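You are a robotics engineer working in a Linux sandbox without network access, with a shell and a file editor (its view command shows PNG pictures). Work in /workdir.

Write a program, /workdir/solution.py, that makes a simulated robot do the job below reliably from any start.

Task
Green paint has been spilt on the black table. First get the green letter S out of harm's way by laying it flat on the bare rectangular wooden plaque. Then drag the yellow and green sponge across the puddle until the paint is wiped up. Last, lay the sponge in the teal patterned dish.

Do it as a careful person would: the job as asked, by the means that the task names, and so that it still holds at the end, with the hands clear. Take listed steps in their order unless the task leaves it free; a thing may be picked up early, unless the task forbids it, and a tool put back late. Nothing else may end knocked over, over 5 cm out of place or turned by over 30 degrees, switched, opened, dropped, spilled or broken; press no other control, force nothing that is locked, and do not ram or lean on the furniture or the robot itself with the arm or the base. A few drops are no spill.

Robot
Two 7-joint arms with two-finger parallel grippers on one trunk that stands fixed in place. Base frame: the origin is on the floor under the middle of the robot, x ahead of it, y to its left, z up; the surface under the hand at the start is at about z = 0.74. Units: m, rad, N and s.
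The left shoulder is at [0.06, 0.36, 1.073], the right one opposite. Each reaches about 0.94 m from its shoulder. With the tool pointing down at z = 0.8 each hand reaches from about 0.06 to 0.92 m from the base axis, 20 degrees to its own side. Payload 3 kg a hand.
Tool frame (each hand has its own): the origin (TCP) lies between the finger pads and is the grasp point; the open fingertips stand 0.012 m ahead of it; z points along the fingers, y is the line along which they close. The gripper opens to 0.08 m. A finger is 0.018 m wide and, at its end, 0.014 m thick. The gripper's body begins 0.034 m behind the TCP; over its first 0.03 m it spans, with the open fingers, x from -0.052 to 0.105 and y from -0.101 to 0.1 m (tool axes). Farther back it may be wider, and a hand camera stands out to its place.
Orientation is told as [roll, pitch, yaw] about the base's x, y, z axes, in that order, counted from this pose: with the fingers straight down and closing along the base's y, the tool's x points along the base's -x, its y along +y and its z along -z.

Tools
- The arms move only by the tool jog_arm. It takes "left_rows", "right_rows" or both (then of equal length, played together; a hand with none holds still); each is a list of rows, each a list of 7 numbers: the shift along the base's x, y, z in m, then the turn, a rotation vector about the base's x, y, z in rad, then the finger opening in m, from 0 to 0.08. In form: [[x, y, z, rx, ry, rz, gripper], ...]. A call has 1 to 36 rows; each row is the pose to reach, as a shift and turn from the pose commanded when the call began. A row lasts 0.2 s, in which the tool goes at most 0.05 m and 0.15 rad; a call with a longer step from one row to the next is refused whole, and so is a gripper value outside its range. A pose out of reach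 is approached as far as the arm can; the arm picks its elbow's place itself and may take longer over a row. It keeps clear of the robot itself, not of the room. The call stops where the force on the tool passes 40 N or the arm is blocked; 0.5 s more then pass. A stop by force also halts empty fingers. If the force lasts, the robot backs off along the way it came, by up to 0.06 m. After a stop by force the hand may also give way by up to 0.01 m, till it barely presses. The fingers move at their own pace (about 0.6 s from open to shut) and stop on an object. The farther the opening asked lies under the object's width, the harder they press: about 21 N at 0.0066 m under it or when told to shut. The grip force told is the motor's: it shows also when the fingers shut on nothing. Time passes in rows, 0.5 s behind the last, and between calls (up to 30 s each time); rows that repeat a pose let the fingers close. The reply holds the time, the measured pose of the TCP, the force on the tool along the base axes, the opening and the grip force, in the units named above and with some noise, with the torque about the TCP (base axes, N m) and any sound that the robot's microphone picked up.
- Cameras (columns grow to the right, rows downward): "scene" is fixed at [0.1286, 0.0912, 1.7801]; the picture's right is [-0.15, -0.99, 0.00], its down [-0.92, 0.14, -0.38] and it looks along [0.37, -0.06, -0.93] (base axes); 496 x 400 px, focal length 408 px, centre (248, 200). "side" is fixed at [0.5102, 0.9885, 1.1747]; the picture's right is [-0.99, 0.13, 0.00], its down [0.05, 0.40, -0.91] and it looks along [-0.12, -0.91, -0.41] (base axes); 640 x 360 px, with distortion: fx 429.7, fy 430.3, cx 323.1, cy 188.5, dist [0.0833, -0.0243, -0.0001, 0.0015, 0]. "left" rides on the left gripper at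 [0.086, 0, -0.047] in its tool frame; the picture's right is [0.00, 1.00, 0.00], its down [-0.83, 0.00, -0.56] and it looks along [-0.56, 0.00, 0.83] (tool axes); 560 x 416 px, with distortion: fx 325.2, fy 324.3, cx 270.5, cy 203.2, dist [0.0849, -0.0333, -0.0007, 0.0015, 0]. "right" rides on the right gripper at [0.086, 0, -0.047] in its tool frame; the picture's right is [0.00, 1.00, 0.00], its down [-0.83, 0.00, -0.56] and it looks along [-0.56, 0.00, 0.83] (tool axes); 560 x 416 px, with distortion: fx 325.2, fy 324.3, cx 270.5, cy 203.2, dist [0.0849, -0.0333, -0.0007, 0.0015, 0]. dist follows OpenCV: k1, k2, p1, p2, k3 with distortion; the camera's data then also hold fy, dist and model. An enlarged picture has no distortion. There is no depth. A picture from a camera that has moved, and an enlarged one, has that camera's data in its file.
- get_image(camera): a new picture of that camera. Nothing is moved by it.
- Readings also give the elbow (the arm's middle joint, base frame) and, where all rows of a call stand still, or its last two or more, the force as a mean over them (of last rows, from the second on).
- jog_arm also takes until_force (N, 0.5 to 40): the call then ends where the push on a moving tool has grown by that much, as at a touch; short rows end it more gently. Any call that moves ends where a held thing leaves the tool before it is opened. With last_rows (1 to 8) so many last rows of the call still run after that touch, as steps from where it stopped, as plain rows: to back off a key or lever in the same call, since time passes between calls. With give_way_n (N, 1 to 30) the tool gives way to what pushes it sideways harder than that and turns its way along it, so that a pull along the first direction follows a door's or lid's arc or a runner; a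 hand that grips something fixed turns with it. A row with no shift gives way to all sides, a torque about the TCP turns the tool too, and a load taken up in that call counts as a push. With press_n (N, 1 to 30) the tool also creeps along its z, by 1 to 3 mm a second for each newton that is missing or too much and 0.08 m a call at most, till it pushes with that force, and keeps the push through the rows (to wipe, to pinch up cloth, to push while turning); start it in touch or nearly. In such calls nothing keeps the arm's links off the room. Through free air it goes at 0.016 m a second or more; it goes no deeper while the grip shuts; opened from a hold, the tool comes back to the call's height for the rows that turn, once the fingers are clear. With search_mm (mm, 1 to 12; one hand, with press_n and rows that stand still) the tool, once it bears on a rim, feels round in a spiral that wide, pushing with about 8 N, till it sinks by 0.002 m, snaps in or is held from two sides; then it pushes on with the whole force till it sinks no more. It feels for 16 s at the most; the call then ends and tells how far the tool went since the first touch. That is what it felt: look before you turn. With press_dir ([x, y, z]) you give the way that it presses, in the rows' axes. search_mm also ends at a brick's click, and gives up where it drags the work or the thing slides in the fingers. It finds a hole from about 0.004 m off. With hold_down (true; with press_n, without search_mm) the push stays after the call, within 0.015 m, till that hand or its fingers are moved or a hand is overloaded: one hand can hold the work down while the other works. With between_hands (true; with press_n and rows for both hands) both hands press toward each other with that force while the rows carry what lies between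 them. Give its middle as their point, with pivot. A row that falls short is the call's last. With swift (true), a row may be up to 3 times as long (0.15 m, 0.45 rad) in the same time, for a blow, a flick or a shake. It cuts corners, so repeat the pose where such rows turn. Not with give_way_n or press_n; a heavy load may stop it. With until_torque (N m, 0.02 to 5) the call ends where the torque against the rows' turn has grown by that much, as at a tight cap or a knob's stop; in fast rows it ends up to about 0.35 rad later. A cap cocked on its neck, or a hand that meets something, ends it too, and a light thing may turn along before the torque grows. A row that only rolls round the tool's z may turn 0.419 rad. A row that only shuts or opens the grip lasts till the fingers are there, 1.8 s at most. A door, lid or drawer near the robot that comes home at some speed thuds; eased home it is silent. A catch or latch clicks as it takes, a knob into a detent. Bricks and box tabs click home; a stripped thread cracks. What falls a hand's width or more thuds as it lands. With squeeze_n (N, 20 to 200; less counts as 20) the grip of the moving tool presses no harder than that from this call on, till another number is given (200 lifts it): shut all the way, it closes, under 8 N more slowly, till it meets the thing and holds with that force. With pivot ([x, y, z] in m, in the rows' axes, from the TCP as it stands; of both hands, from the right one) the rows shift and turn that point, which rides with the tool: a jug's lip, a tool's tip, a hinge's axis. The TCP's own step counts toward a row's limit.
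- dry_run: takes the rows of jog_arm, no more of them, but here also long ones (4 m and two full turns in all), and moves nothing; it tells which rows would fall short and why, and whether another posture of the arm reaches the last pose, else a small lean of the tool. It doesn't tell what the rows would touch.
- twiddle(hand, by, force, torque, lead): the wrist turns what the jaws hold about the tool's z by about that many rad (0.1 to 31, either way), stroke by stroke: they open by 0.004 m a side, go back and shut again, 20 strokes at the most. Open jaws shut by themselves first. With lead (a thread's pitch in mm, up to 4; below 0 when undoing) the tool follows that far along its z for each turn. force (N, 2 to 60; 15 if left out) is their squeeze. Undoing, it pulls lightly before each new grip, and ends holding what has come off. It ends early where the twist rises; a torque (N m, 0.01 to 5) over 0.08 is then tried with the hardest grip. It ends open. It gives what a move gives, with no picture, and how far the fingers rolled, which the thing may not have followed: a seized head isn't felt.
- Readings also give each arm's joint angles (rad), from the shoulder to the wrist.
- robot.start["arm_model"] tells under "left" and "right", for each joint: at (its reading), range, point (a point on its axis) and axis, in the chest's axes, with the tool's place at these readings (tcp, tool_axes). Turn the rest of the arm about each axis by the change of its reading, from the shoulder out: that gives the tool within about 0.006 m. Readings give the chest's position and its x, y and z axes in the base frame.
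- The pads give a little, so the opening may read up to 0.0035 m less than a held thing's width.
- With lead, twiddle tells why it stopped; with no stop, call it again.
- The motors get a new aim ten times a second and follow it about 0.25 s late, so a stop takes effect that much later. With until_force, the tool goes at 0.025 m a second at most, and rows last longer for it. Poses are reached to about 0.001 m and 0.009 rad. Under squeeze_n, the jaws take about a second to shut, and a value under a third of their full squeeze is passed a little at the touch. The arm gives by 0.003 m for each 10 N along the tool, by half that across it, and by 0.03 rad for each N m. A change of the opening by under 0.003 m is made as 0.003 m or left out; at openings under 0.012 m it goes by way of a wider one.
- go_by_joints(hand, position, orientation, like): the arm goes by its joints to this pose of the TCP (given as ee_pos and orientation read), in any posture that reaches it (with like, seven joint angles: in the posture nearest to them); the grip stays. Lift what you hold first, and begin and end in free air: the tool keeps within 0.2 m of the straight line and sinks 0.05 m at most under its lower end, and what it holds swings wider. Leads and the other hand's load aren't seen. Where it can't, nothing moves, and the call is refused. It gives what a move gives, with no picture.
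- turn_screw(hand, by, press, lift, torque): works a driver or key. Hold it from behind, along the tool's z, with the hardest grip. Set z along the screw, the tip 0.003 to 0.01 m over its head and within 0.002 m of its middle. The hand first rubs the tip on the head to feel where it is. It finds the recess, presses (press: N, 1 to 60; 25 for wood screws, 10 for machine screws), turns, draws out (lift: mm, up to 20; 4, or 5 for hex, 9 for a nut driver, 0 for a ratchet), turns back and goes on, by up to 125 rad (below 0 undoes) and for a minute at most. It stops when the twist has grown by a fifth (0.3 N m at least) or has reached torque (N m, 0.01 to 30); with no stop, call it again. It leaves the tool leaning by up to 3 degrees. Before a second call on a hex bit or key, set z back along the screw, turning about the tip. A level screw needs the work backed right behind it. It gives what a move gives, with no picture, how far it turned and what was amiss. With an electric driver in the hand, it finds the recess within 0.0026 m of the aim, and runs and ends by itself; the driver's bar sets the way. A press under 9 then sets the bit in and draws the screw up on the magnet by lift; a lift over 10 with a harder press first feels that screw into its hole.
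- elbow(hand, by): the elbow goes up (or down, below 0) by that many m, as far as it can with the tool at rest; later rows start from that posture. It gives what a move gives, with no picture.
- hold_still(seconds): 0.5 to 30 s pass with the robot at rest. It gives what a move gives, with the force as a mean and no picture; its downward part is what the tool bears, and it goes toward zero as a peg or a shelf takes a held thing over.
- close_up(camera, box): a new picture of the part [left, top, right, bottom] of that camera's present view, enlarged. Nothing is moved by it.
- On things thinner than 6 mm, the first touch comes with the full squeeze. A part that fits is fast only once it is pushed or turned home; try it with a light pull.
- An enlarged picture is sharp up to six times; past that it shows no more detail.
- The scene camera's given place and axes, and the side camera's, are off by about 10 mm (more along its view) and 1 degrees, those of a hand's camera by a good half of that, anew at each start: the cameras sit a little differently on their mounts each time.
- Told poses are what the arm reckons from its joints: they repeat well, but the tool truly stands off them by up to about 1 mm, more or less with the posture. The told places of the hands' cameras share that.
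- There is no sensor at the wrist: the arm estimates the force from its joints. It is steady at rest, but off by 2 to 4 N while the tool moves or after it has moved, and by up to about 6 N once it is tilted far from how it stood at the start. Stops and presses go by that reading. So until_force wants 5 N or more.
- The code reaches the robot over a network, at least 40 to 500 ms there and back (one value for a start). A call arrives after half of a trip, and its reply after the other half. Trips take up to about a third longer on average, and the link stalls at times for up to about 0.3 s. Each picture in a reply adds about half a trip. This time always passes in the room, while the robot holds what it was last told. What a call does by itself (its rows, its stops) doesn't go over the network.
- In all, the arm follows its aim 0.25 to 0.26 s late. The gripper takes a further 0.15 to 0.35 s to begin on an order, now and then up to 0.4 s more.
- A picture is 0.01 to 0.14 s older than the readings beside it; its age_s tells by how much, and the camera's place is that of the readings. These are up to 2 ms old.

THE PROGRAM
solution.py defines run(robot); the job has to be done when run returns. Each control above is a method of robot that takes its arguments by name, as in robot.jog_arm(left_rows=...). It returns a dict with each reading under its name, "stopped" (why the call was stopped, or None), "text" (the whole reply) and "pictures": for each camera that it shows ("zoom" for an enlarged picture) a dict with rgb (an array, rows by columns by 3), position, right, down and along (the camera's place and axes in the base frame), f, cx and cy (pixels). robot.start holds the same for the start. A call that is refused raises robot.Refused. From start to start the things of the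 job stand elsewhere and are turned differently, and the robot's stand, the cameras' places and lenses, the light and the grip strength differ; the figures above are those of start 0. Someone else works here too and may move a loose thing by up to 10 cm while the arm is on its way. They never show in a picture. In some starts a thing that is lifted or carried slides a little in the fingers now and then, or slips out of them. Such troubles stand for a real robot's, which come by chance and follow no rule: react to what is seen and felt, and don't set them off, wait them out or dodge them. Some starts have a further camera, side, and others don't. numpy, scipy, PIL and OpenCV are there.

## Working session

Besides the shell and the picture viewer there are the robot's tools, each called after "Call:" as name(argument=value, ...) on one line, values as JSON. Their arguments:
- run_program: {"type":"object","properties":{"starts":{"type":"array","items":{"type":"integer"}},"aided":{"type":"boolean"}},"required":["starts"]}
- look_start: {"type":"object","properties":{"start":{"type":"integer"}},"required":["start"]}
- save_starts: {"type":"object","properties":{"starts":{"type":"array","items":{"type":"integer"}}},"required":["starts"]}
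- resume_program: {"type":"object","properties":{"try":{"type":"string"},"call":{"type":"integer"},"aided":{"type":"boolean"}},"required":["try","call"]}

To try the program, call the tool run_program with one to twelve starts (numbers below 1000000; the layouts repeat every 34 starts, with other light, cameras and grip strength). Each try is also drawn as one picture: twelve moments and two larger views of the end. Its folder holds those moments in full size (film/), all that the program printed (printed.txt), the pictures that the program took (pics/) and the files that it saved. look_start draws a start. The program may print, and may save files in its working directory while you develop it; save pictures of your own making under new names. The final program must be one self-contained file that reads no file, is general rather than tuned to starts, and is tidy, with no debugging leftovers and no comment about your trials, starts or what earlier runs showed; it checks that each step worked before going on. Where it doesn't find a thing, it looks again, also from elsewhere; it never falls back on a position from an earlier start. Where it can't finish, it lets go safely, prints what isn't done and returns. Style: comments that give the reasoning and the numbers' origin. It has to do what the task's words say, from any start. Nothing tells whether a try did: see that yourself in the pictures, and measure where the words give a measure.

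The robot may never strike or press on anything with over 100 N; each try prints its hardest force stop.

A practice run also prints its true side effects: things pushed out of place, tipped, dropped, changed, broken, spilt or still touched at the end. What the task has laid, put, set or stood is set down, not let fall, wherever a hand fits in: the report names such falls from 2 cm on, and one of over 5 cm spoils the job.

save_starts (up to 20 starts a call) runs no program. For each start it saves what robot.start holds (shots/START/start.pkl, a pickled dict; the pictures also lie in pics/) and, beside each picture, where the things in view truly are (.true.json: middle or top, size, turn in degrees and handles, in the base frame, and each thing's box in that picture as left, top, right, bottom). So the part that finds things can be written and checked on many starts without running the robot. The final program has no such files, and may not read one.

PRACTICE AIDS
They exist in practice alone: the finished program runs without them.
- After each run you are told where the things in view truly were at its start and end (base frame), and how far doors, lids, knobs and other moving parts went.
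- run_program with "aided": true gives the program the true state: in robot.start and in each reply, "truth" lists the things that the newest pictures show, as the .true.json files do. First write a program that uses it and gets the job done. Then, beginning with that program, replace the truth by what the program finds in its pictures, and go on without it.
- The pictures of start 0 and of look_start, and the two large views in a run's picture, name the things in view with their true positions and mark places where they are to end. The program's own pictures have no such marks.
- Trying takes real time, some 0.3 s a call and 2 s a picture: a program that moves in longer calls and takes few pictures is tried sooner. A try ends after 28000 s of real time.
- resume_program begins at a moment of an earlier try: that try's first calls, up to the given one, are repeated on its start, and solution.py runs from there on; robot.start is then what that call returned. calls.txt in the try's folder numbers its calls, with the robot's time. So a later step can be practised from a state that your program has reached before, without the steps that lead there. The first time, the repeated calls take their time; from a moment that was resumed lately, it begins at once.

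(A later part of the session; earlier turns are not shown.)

View /workdir/dev/a.png

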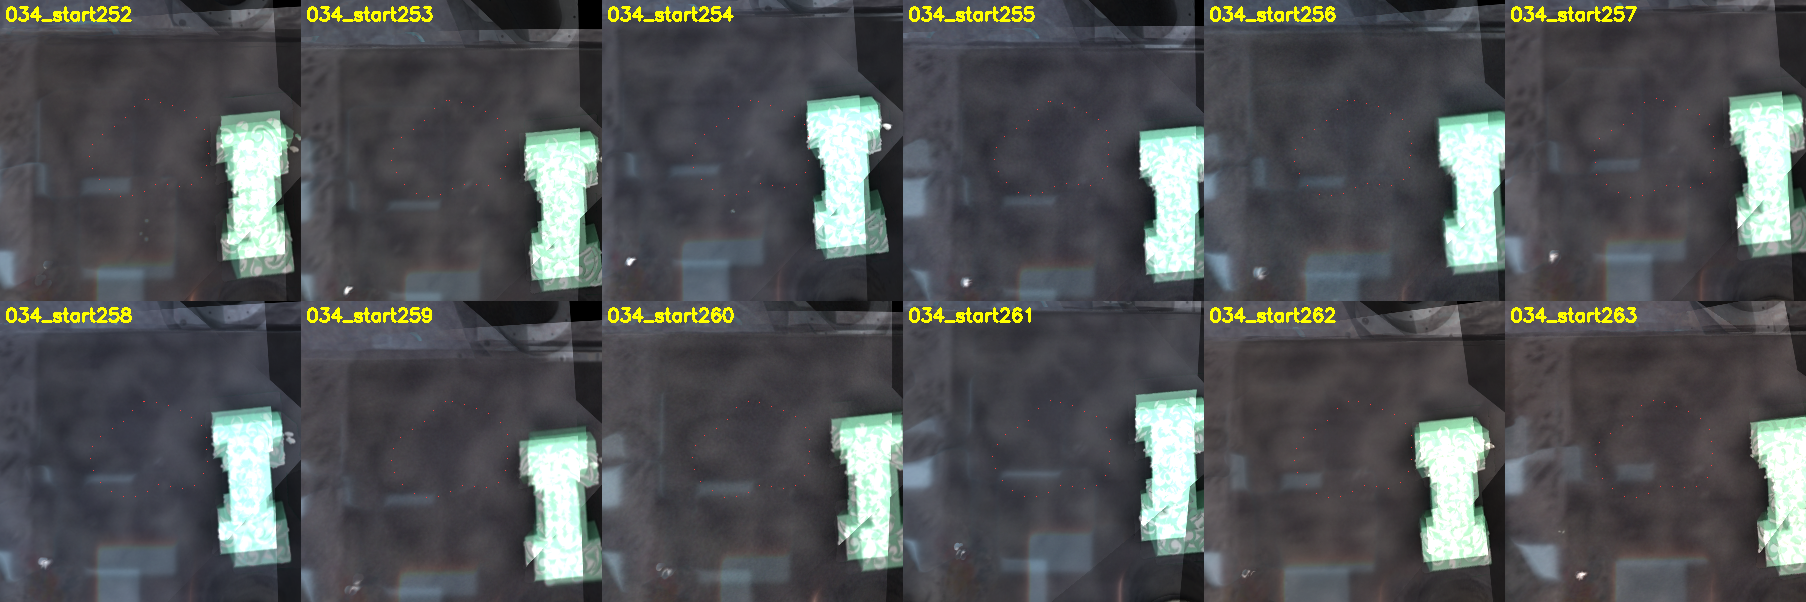

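View /workdir/runs/034_start254/film.png

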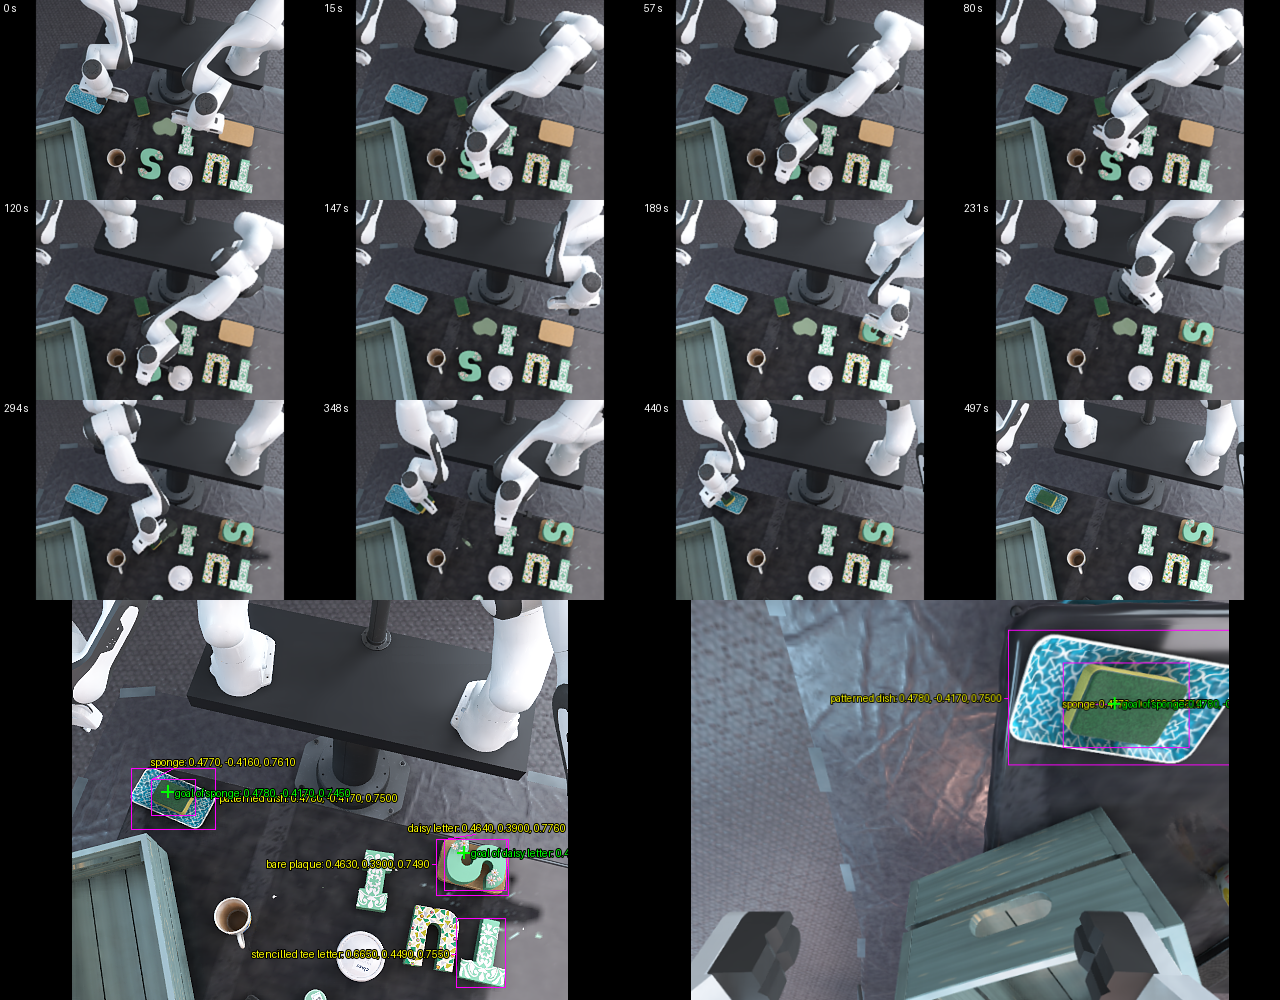

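Call:
run_program(starts=[264,265,266,267,268,269,270,271,272,273,274,275])

```text
start 264: the program ran to its end; ended at 359 s after 149 calls; force stops 0; side effects: none; picture: runs/035_start264/film.png
truly, at the start (base frame, m): daisy letter middle [0.638, -0.026, 0.758], turned -90.0 degrees; bare plaque middle [0.417, 0.318, 0.749], turned 173.0 degrees; sponge middle [0.41, -0.167, 0.756]; patterned dish top [0.453, -0.456, 0.745], turned -113.0 degrees; tub lid middle [0.704, 0.11, 0.789], turned -144.0 degrees; patterned dish middle [0.453, -0.456, 0.75], turned -113.0 degrees; mosaic letter middle [0.618, 0.272, 0.755], turned -90.0 degrees; flowered mug middle [0.711, -0.195, 0.791], turned -154.0 degrees; filler tub middle [0.704, 0.11, 0.765], turned -144.0 degrees; jar lid middle [0.867, 0.284, 0.819], turned -155.0 degrees; filler crumb middle [0.612, -0.132, 0.741], turned -39.0 degrees; stencilled serif letter middle [0.513, 0.106, 0.755], turned -90.0 degrees; stencilled tee letter middle [0.615, 0.399, 0.755], turned -90.0 degrees; jar lid middle [0.828, 0.032, 0.805], turned -97.0 degrees; sage paint jar middle [0.867, 0.284, 0.782], turned -155.0 degrees; black paintbrush middle [0.943, 0.128, 0.829], turned -129.0 degrees
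truly, at the end (base frame, m): daisy letter middle [0.416, 0.32, 0.776], turned -95.0 degrees; bare plaque middle [0.417, 0.318, 0.749], turned 173.0 degrees; sponge middle [0.453, -0.456, 0.761]; patterned dish top [0.453, -0.456, 0.745], turned -113.0 degrees; patterned dish middle [0.453, -0.456, 0.75], turned -113.0 degrees; stencilled tee letter middle [0.615, 0.399, 0.755], turned -90.0 degrees; banding wheel head middle [0.74, 0.81, 0.792], turned to -0.0 degrees (shut 0.0, open 360.0)
truly, parts that move: banding wheel head turns from 0 (shut) to 360 (open) degrees: -0 at the start, -0 to -0 on the way, -0 at the end; phone cover turns from 0 (shut) to 175 (open) degrees: -0 at the start, -0 to -0 on the way, -0 at the end
Done.

start 265: the program ran to its end; ended at 405 s after 158 calls; force stops 0; side effects: none; picture: runs/035_start265/film.png
truly, at the start (base frame, m): daisy letter middle [0.688, -0.026, 0.758], turned -90.0 degrees; bare plaque middle [0.497, 0.304, 0.749], turned -110.0 degrees; sponge middle [0.513, -0.164, 0.756]; patterned dish top [0.452, -0.498, 0.745], turned 102.0 degrees; mosaic letter middle [0.668, 0.273, 0.755], turned -90.0 degrees; patterned dish middle [0.452, -0.498, 0.75], turned 102.0 degrees; tub lid middle [0.754, 0.111, 0.789], turned -144.0 degrees; stencilled serif letter middle [0.563, 0.107, 0.755], turned -90.0 degrees; filler tub middle [0.754, 0.111, 0.765], turned -144.0 degrees; stencilled tee letter middle [0.665, 0.399, 0.755], turned -90.0 degrees; jar lid middle [0.917, 0.284, 0.819], turned -155.0 degrees; jar lid middle [0.878, 0.033, 0.805], turned -97.0 degrees; filler crumb middle [0.662, -0.132, 0.741], turned -39.0 degrees; flowered mug middle [0.761, -0.195, 0.791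], turned -154.0 degrees; sage paint jar middle [0.917, 0.284, 0.782], turned -155.0 degrees; mint paint jar middle [0.878, 0.033, 0.775], turned -97.0 degrees
truly, at the end (base frame, m): daisy letter middle [0.495, 0.305, 0.776], turned -18.0 degrees; bare plaque middle [0.497, 0.304, 0.749], turned -110.0 degrees; sponge middle [0.453, -0.499, 0.761]; patterned dish top [0.452, -0.498, 0.745], turned 102.0 degrees; patterned dish middle [0.452, -0.498, 0.75], turned 102.0 degrees; stencilled tee letter middle [0.665, 0.399, 0.755], turned -90.0 degrees
truly, parts that move: phone cover turns from 0 (shut) to 175 (open) degrees: -0 at the start, -0 to -0 on the way, -0 at the end
Done.

start 266: the program ran to its end; ended at 332 s after 144 calls; force stops 0; side effects: none; picture: runs/035_start266/film.png
truly, at the start (base frame, m): daisy letter middle [0.738, 0.024, 0.758], turned -90.0 degrees; bare plaque middle [0.516, 0.408, 0.749], turned -87.0 degrees; sponge middle [0.503, -0.152, 0.756]; patterned dish top [0.525, -0.384, 0.745], turned 125.0 degrees; flowered mug middle [0.811, -0.145, 0.791], turned -154.0 degrees; filler crumb middle [0.569, 0.202, 0.741], turned -90.0 degrees; patterned dish middle [0.525, -0.384, 0.75], turned 125.0 degrees; filler crumb middle [0.712, -0.082, 0.741], turned -39.0 degrees; stencilled serif letter middle [0.613, 0.156, 0.755], turned -90.0 degrees; mosaic letter middle [0.718, 0.322, 0.755], turned -90.0 degrees; tub lid middle [0.804, 0.16, 0.789], turned -144.0 degrees; filler tub middle [0.804, 0.16, 0.765], turned -144.0 degrees; stencilled tee letter middle [0.715, 0.449, 0.755], turned -90.0 degrees; painted crate middle [0.98, -0.389, 0.829], turned -150.0 degrees
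truly, at the end (base frame, m): daisy letter middle [0.515, 0.407, 0.776], turned 4.0 degrees; bare plaque middle [0.516, 0.408, 0.749], turned -87.0 degrees; sponge middle [0.524, -0.384, 0.761]; patterned dish top [0.525, -0.384, 0.745], turned 125.0 degrees; filler crumb middle [0.636, 0.539, 0.741], turned 14.0 degrees; patterned dish middle [0.525, -0.384, 0.75], turned 125.0 degrees; stencilled tee letter middle [0.715, 0.449, 0.755], turned -90.0 degrees
truly, parts that move: phone cover turns from 0 (shut) to 175 (open) degrees: -0 at the start, -0 to -0 on the way, -0 at the end
Done.

start 267: the program ran to its end; ended at 410 s after 152 calls; force stops 0; side effects: none; picture: runs/035_start267/film.png
truly, at the start (base frame, m): daisy letter middle [0.738, 0.024, 0.758], turned -90.0 degrees; bare plaque middle [0.536, 0.393, 0.749], turned -2.0 degrees; sponge middle [0.497, -0.146, 0.756]; patterned dish top [0.556, -0.384, 0.745], turned 114.0 degrees; stencilled serif letter middle [0.613, 0.157, 0.755], turned -90.0 degrees; filler crumb middle [0.569, 0.202, 0.741], turned -90.0 degrees; patterned dish middle [0.556, -0.384, 0.75], turned 114.0 degrees; mosaic letter middle [0.718, 0.323, 0.755], turned -90.0 degrees; tub lid middle [0.804, 0.161, 0.789], turned -144.0 degrees; filler tub middle [0.804, 0.161, 0.765], turned -144.0 degrees; filler crumb middle [0.712, -0.082, 0.741], turned -39.0 degrees; flowered mug middle [0.811, -0.145, 0.791], turned -154.0 degrees; stencilled tee letter middle [0.715, 0.449, 0.755], turned -90.0 degrees; jar lid middle [0.928, 0.083, 0.805], turned -97.0 degrees; mint paint jar middle [0.928, 0.083, 0.775], turned -97.0 degrees
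truly, at the end (base frame, m): daisy letter middle [0.535, 0.395, 0.776], turned -90.0 degrees; bare plaque middle [0.536, 0.393, 0.749], turned -2.0 degrees; sponge middle [0.554, -0.377, 0.761]; patterned dish top [0.556, -0.384, 0.745], turned 114.0 degrees; filler crumb middle [0.636, 0.539, 0.741], turned 14.0 degrees; patterned dish middle [0.556, -0.384, 0.75], turned 114.0 degrees; stencilled tee letter middle [0.715, 0.449, 0.755], turned -90.0 degrees
truly, parts that move: phone cover turns from 0 (shut) to 175 (open) degrees: -0 at the start, -0 to -0 on the way, -0 at the end
Done.

start 268: the program ran to its end; ended at 399 s after 149 calls; force stops 0; side effects: none; picture: runs/035_start268/film.png
truly, at the start (base frame, m): daisy letter middle [0.688, -0.026, 0.758], turned -90.0 degrees; bare plaque middle [0.515, 0.298, 0.749], turned -86.0 degrees; sponge middle [0.511, -0.18, 0.756]; patterned dish top [0.47, -0.415, 0.745], turned 78.0 degrees; tub lid middle [0.754, 0.11, 0.789], turned -144.0 degrees; stencilled serif letter middle [0.563, 0.106, 0.755], turned -90.0 degrees; filler tub middle [0.754, 0.11, 0.765], turned -144.0 degrees; mosaic letter middle [0.668, 0.272, 0.755], turned -90.0 degrees; patterned dish middle [0.47, -0.415, 0.75], turned 78.0 degrees; jar lid middle [0.878, 0.032, 0.805], turned -97.0 degrees; flowered mug middle [0.761, -0.195, 0.791], turned -154.0 degrees; stencilled tee letter middle [0.665, 0.399, 0.755], turned -90.0 degrees; mint paint jar middle [0.878, 0.032, 0.775], turned -97.0 degrees; filler crumb middle [0.662, -0.132, 0.741], turned -39.0 degrees; jar lid middle [0.917, 0.284, 0.819], turned -155.0 degrees; sage paint jar middle [0.917, 0.284, 0.782], turned -155.0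 degrees
truly, at the end (base frame, m): daisy letter middle [0.515, 0.297, 0.776], turned 4.0 degrees; bare plaque middle [0.515, 0.298, 0.749], turned -86.0 degrees; sponge middle [0.47, -0.415, 0.761]; patterned dish top [0.47, -0.415, 0.745], turned 78.0 degrees; patterned dish middle [0.47, -0.415, 0.75], turned 78.0 degrees; stencilled tee letter middle [0.665, 0.399, 0.755], turned -90.0 degrees
truly, parts that move: phone cover turns from 0 (shut) to 175 (open) degrees: -0 at the start, -0 to -0 on the way, -0 at the end
Done.

start 269: the program ran to its end; ended at 518 s after 219 calls; force stops 0; side effects: none; picture: runs/035_start269/film.png
truly, at the start (base frame, m): daisy letter middle [0.657, 0.015, 0.758], turned -86.0 degrees; bare plaque middle [0.449, 0.364, 0.749], turned -101.0 degrees; sponge middle [0.515, -0.183, 0.756]; patterned dish top [0.489, -0.386, 0.745], turned 149.0 degrees; stencilled serif letter middle [0.563, 0.156, 0.755], turned -90.0 degrees; filler crumb middle [0.519, 0.202, 0.741], turned -90.0 degrees; patterned dish middle [0.489, -0.386, 0.75], turned 149.0 degrees; tub lid middle [0.754, 0.16, 0.789], turned -144.0 degrees; mosaic letter middle [0.668, 0.322, 0.755], turned -90.0 degrees; flowered mug middle [0.761, -0.145, 0.791], turned -154.0 degrees; filler tub middle [0.754, 0.16, 0.765], turned -144.0 degrees; filler crumb middle [0.662, -0.082, 0.741], turned -39.0 degrees; jar lid middle [0.878, 0.082, 0.805], turned -97.0 degrees; stencilled tee letter middle [0.665, 0.449, 0.755], turned -90.0 degrees
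truly, at the end (base frame, m): daisy letter middle [0.448, 0.364, 0.776], turned -9.0 degrees; bare plaque middle [0.449, 0.364, 0.749], turned -101.0 degrees; sponge middle [0.489, -0.387, 0.761]; patterned dish top [0.489, -0.386, 0.745], turned 149.0 degrees; patterned dish middle [0.489, -0.386, 0.75], turned 149.0 degrees; stencilled tee letter middle [0.665, 0.449, 0.755], turned -90.0 degrees
truly, parts that move: phone cover turns from 0 (shut) to 175 (open) degrees: -0 at the start, -0 to -0 on the way, -0 at the end
the letter S has moved
the letter S slipped out of the fingers
Done.

start 270: the program ran to its end; ended at 535 s after 202 calls; force stops 0; side effects: none; picture: runs/035_start270/film.png
truly, at the start (base frame, m): daisy letter middle [0.688, 0.024, 0.758], turned -90.0 degrees; bare plaque middle [0.458, 0.423, 0.749], turned -96.0 degrees; sponge middle [0.537, -0.09, 0.756]; patterned dish top [0.48, -0.304, 0.745], turned 17.0 degrees; patterned dish middle [0.48, -0.304, 0.75], turned 17.0 degrees; flowered mug middle [0.761, -0.145, 0.791], turned -154.0 degrees; mosaic letter middle [0.668, 0.322, 0.755], turned -90.0 degrees; filler crumb middle [0.519, 0.202, 0.741], turned -90.0 degrees; stencilled serif letter middle [0.563, 0.156, 0.755], turned -90.0 degrees; filler crumb middle [0.662, -0.082, 0.741], turned -39.0 degrees; tub lid middle [0.754, 0.16, 0.789], turned -144.0 degrees; stencilled tee letter middle [0.665, 0.449, 0.755], turned -90.0 degrees; filler tub middle [0.754, 0.16, 0.765], turned -144.0 degrees; painted crate middle [0.93, -0.389, 0.829], turned -150.0 degrees; jar lid middle [0.917, 0.334, 0.819], turned -155.0 degrees; jar lid middle [0.878, 0.082, 0.805], turned -97.0 degrees
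truly, at the end (base frame, m): daisy letter middle [0.457, 0.422, 0.776], turned -6.0 degrees; bare plaque middle [0.458, 0.423, 0.749], turned -96.0 degrees; sponge middle [0.48, -0.304, 0.761]; patterned dish top [0.48, -0.304, 0.745], turned 17.0 degrees; filler crumb middle [0.586, 0.539, 0.741], turned 14.0 degrees; stencilled tee letter middle [0.665, 0.449, 0.755], turned -90.0 degrees; patterned dish middle [0.48, -0.304, 0.75], turned 17.0 degrees
truly, parts that move: phone cover turns from 0 (shut) to 175 (open) degrees: -0 at the start, -0 to -0 on the way, -0 at the end
the letter S has moved
Done.

start 271: the program ran to its end; ended at 402 s after 162 calls; force stops 0; side effects: none; picture: runs/035_start271/film.png
truly, at the start (base frame, m): daisy letter middle [0.638, 0.024, 0.758], turned -90.0 degrees; bare plaque middle [0.383, 0.408, 0.749], turned -85.0 degrees; sponge middle [0.411, -0.137, 0.756]; patterned dish top [0.41, -0.347, 0.745], turned 71.0 degrees; stencilled serif letter middle [0.513, 0.156, 0.755], turned -90.0 degrees; filler crumb middle [0.469, 0.202, 0.741], turned -90.0 degrees; patterned dish middle [0.41, -0.347, 0.75], turned 71.0 degrees; mosaic letter middle [0.618, 0.322, 0.755], turned -90.0 degrees; flowered mug middle [0.711, -0.145, 0.791], turned -154.0 degrees; filler crumb middle [0.612, -0.082, 0.741], turned -39.0 degrees; tub lid middle [0.704, 0.16, 0.789], turned -144.0 degrees; filler tub middle [0.704, 0.16, 0.765], turned -144.0 degrees; stencilled tee letter middle [0.615, 0.449, 0.755], turned -90.0 degrees; jar lid middle [0.867, 0.334, 0.819], turned -155.0 degrees; jar lid middle [0.828, 0.082, 0.805], turned -97.0 degrees; sage paint jar middle [0.867, 0.334, 0.782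], turned -155.0 degrees
truly, at the end (base frame, m): daisy letter middle [0.382, 0.408, 0.776], turned 5.0 degrees; bare plaque middle [0.383, 0.408, 0.749], turned -85.0 degrees; sponge middle [0.409, -0.347, 0.761]; patterned dish top [0.41, -0.347, 0.745], turned 71.0 degrees; filler crumb middle [0.536, 0.539, 0.741], turned 14.0 degrees; stencilled tee letter middle [0.615, 0.449, 0.755], turned -90.0 degrees; patterned dish middle [0.41, -0.347, 0.75], turned 71.0 degrees; mosaic letter middle [0.618, 0.322, 0.755], turned -90.0 degrees
truly, parts that move: phone cover turns from 0 (shut) to 175 (open) degrees: -0 at the start, -0 to -0 on the way, -0 at the end
Done.

start 272: the program ran to its end; ended at 400 s after 162 calls; force stops 0; side effects: none; picture: runs/035_start272/film.png
truly, at the start (base frame, m): daisy letter middle [0.688, 0.074, 0.758], turned -90.0 degrees; bare plaque middle [0.458, 0.456, 0.749], turned 49.0 degrees; sponge middle [0.438, -0.03, 0.756]; patterned dish top [0.472, -0.286, 0.745], turned -56.0 degrees; mosaic letter middle [0.668, 0.372, 0.755], turned -90.0 degrees; patterned dish middle [0.472, -0.286, 0.75], turned -56.0 degrees; stencilled tee letter middle [0.665, 0.499, 0.755], turned -90.0 degrees; filler crumb middle [0.519, 0.252, 0.741], turned -90.0 degrees; stencilled serif letter middle [0.563, 0.206, 0.755], turned -90.0 degrees; filler crumb middle [0.586, 0.589, 0.741], turned 14.0 degrees; flowered mug middle [0.761, -0.095, 0.791], turned -154.0 degrees; tub lid middle [0.754, 0.21, 0.789], turned -144.0 degrees; filler crumb middle [0.662, -0.032, 0.741], turned -39.0 degrees; filler tub middle [0.754, 0.21, 0.765], turned -144.0 degrees; jar lid middle [0.917, 0.384,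 0.819], turned -155.0 degrees; sage paint jar middle [0.917, 0.384, 0.782], turned -155.0 degrees
truly, at the end (base frame, m): daisy letter middle [0.458, 0.456, 0.776], turned -41.0 degrees; bare plaque middle [0.458, 0.456, 0.749], turned 49.0 degrees; sponge middle [0.472, -0.286, 0.761]; patterned dish top [0.472, -0.286, 0.745], turned -56.0 degrees; filler crumb middle [0.586, 0.589, 0.741], turned 14.0 degrees; stencilled tee letter middle [0.665, 0.499, 0.755], turned -90.0 degrees; mosaic letter middle [0.668, 0.372, 0.755], turned -90.0 degrees; patterned dish middle [0.472, -0.286, 0.75], turned -56.0 degrees
truly, parts that move: phone cover turns from 0 (shut) to 175 (open) degrees: -0 at the start, -0 to -0 on the way, -0 at the end
Done.

start 273: the program ran to its end; ended at 385 s after 150 calls; force stops 0; side effects: none; picture: runs/035_start273/film.png
truly, at the start (base frame, m): daisy letter middle [0.688, 0.024, 0.758], turned -90.0 degrees; bare plaque middle [0.494, 0.396, 0.749], turned 71.0 degrees; sponge middle [0.489, -0.09, 0.756]; patterned dish top [0.514, -0.388, 0.745], turned 85.0 degrees; flowered mug middle [0.761, -0.145, 0.791], turned -154.0 degrees; filler crumb middle [0.662, -0.082, 0.741], turned -39.0 degrees; patterned dish middle [0.514, -0.388, 0.75], turned 85.0 degrees; stencilled serif letter middle [0.563, 0.156, 0.755], turned -90.0 degrees; filler crumb middle [0.519, 0.202, 0.741], turned -90.0 degrees; mosaic letter middle [0.668, 0.322, 0.755], turned -90.0 degrees; tub lid middle [0.754, 0.16, 0.789], turned -144.0 degrees; filler tub middle [0.754, 0.16, 0.765], turned -144.0 degrees; painted crate middle [0.93, -0.389, 0.829], turned -150.0 degrees; stencilled tee letter middle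 [0.665, 0.449, 0.755], turned -90.0 degrees; filler crumb middle [0.586, 0.539, 0.741], turned 14.0 degrees; jar lid middle [0.878, 0.082, 0.805], turned -97.0 degrees
truly, at the end (base frame, m): daisy letter middle [0.493, 0.394, 0.776], turned -19.0 degrees; bare plaque middle [0.494, 0.396, 0.749], turned 71.0 degrees; sponge middle [0.513, -0.431, 0.761]; patterned dish top [0.514, -0.388, 0.745], turned 85.0 degrees; filler crumb middle [0.586, 0.539, 0.741], turned 14.0 degrees; patterned dish middle [0.514, -0.388, 0.75], turned 85.0 degrees; stencilled tee letter middle [0.665, 0.449, 0.755], turned -90.0 degrees
truly, parts that move: phone cover turns from 0 (shut) to 175 (open) degrees: -0 at the start, -0 to -0 on the way, -0 at the end
Done.

start 274: the program ran to its end; ended at 359 s after 149 calls; force stops 0; side effects: none; picture: runs/035_start274/film.png
truly, at the start (base frame, m): daisy letter middle [0.72, 0.062, 0.758], turned -83.0 degrees; bare plaque middle [0.468, 0.409, 0.749], turned -121.0 degrees; sponge middle [0.458, -0.111, 0.756]; patterned dish top [0.483, -0.348, 0.745], turned 16.0 degrees; stencilled serif letter middle [0.563, 0.206, 0.755], turned -90.0 degrees; flowered mug middle [0.761, -0.095, 0.791], turned -154.0 degrees; filler crumb middle [0.519, 0.252, 0.741], turned -90.0 degrees; mosaic letter middle [0.668, 0.372, 0.755], turned -90.0 degrees; tub lid middle [0.754, 0.21, 0.789], turned -144.0 degrees; filler tub middle [0.754, 0.21, 0.765], turned -144.0 degrees; filler crumb middle [0.662, -0.032, 0.741], turned -39.0 degrees; patterned dish middle [0.483, -0.348, 0.75], turned 16.0 degrees; stencilled tee letter middle [0.665, 0.499, 0.755], turned -90.0 degrees; jar lid middle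 [0.878, 0.132, 0.805], turned -97.0 degrees; painted crate middle [0.93, -0.339, 0.829], turned -150.0 degrees; mint paint jar middle [0.878, 0.132, 0.775], turned -97.0 degrees
truly, at the end (base frame, m): daisy letter middle [0.467, 0.41, 0.776], turned -28.0 degrees; bare plaque middle [0.468, 0.409, 0.749], turned -121.0 degrees; sponge middle [0.485, -0.348, 0.761]; patterned dish top [0.483, -0.348, 0.745], turned 16.0 degrees; stencilled tee letter middle [0.665, 0.499, 0.755], turned -90.0 degrees; patterned dish middle [0.483, -0.348, 0.75], turned 16.0 degrees; mosaic letter middle [0.668, 0.372, 0.755], turned -90.0 degrees
truly, parts that move: phone cover turns from 0 (shut) to 175 (open) degrees: -0 at the start, -0 to -0 on the way, -0 at the end
Done.

start 275: the program ran to its end; ended at 413 s after 166 calls; force stops 0; side effects: none; picture: runs/035_start275/film.png
truly, at the start (base frame, m): daisy letter middle [0.638, 0.024, 0.758], turned -90.0 degrees; bare plaque middle [0.405, 0.422, 0.749], turned 179.0 degrees; sponge middle [0.372, -0.119, 0.756]; patterned dish top [0.4, -0.325, 0.745], turned 102.0 degrees; mosaic letter middle [0.618, 0.323, 0.755], turned -90.0 degrees; stencilled serif letter middle [0.513, 0.157, 0.755], turned -90.0 degrees; filler crumb middle [0.469, 0.202, 0.741], turned -90.0 degrees; tub lid middle [0.704, 0.161, 0.789], turned -144.0 degrees; stencilled tee letter middle [0.615, 0.449, 0.755], turned -90.0 degrees; filler tub middle [0.704, 0.161, 0.765], turned -144.0 degrees; flowered mug middle [0.711, -0.145, 0.791], turned -154.0 degrees; patterned dish middle [0.4, -0.325, 0.75], turned 102.0 degrees; filler crumb middle [0.612, -0.082, 0.741], turned -39.0 degrees;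 filler crumb middle [0.536, 0.539, 0.741], turned 14.0 degrees; jar lid middle [0.867, 0.334, 0.819], turned -155.0 degrees; sage paint jar middle [0.867, 0.334, 0.782], turned -155.0 degrees
truly, at the end (base frame, m): daisy letter middle [0.403, 0.422, 0.776], turned -91.0 degrees; bare plaque middle [0.405, 0.422, 0.749], turned 179.0 degrees; sponge middle [0.399, -0.324, 0.761]; patterned dish top [0.4, -0.325, 0.745], turned 102.0 degrees; filler crumb middle [0.536, 0.539, 0.741], turned 14.0 degrees; stencilled tee letter middle [0.615, 0.449, 0.755], turned -90.0 degrees; patterned dish middle [0.4, -0.325, 0.75], turned 102.0 degrees; mosaic letter middle [0.618, 0.323, 0.755], turned -90.0 degrees
truly, parts that move: phone cover turns from 0 (shut) to 175 (open) degrees: -0 at the start, -0 to -0 on the way, -0 at the end
Done.
```

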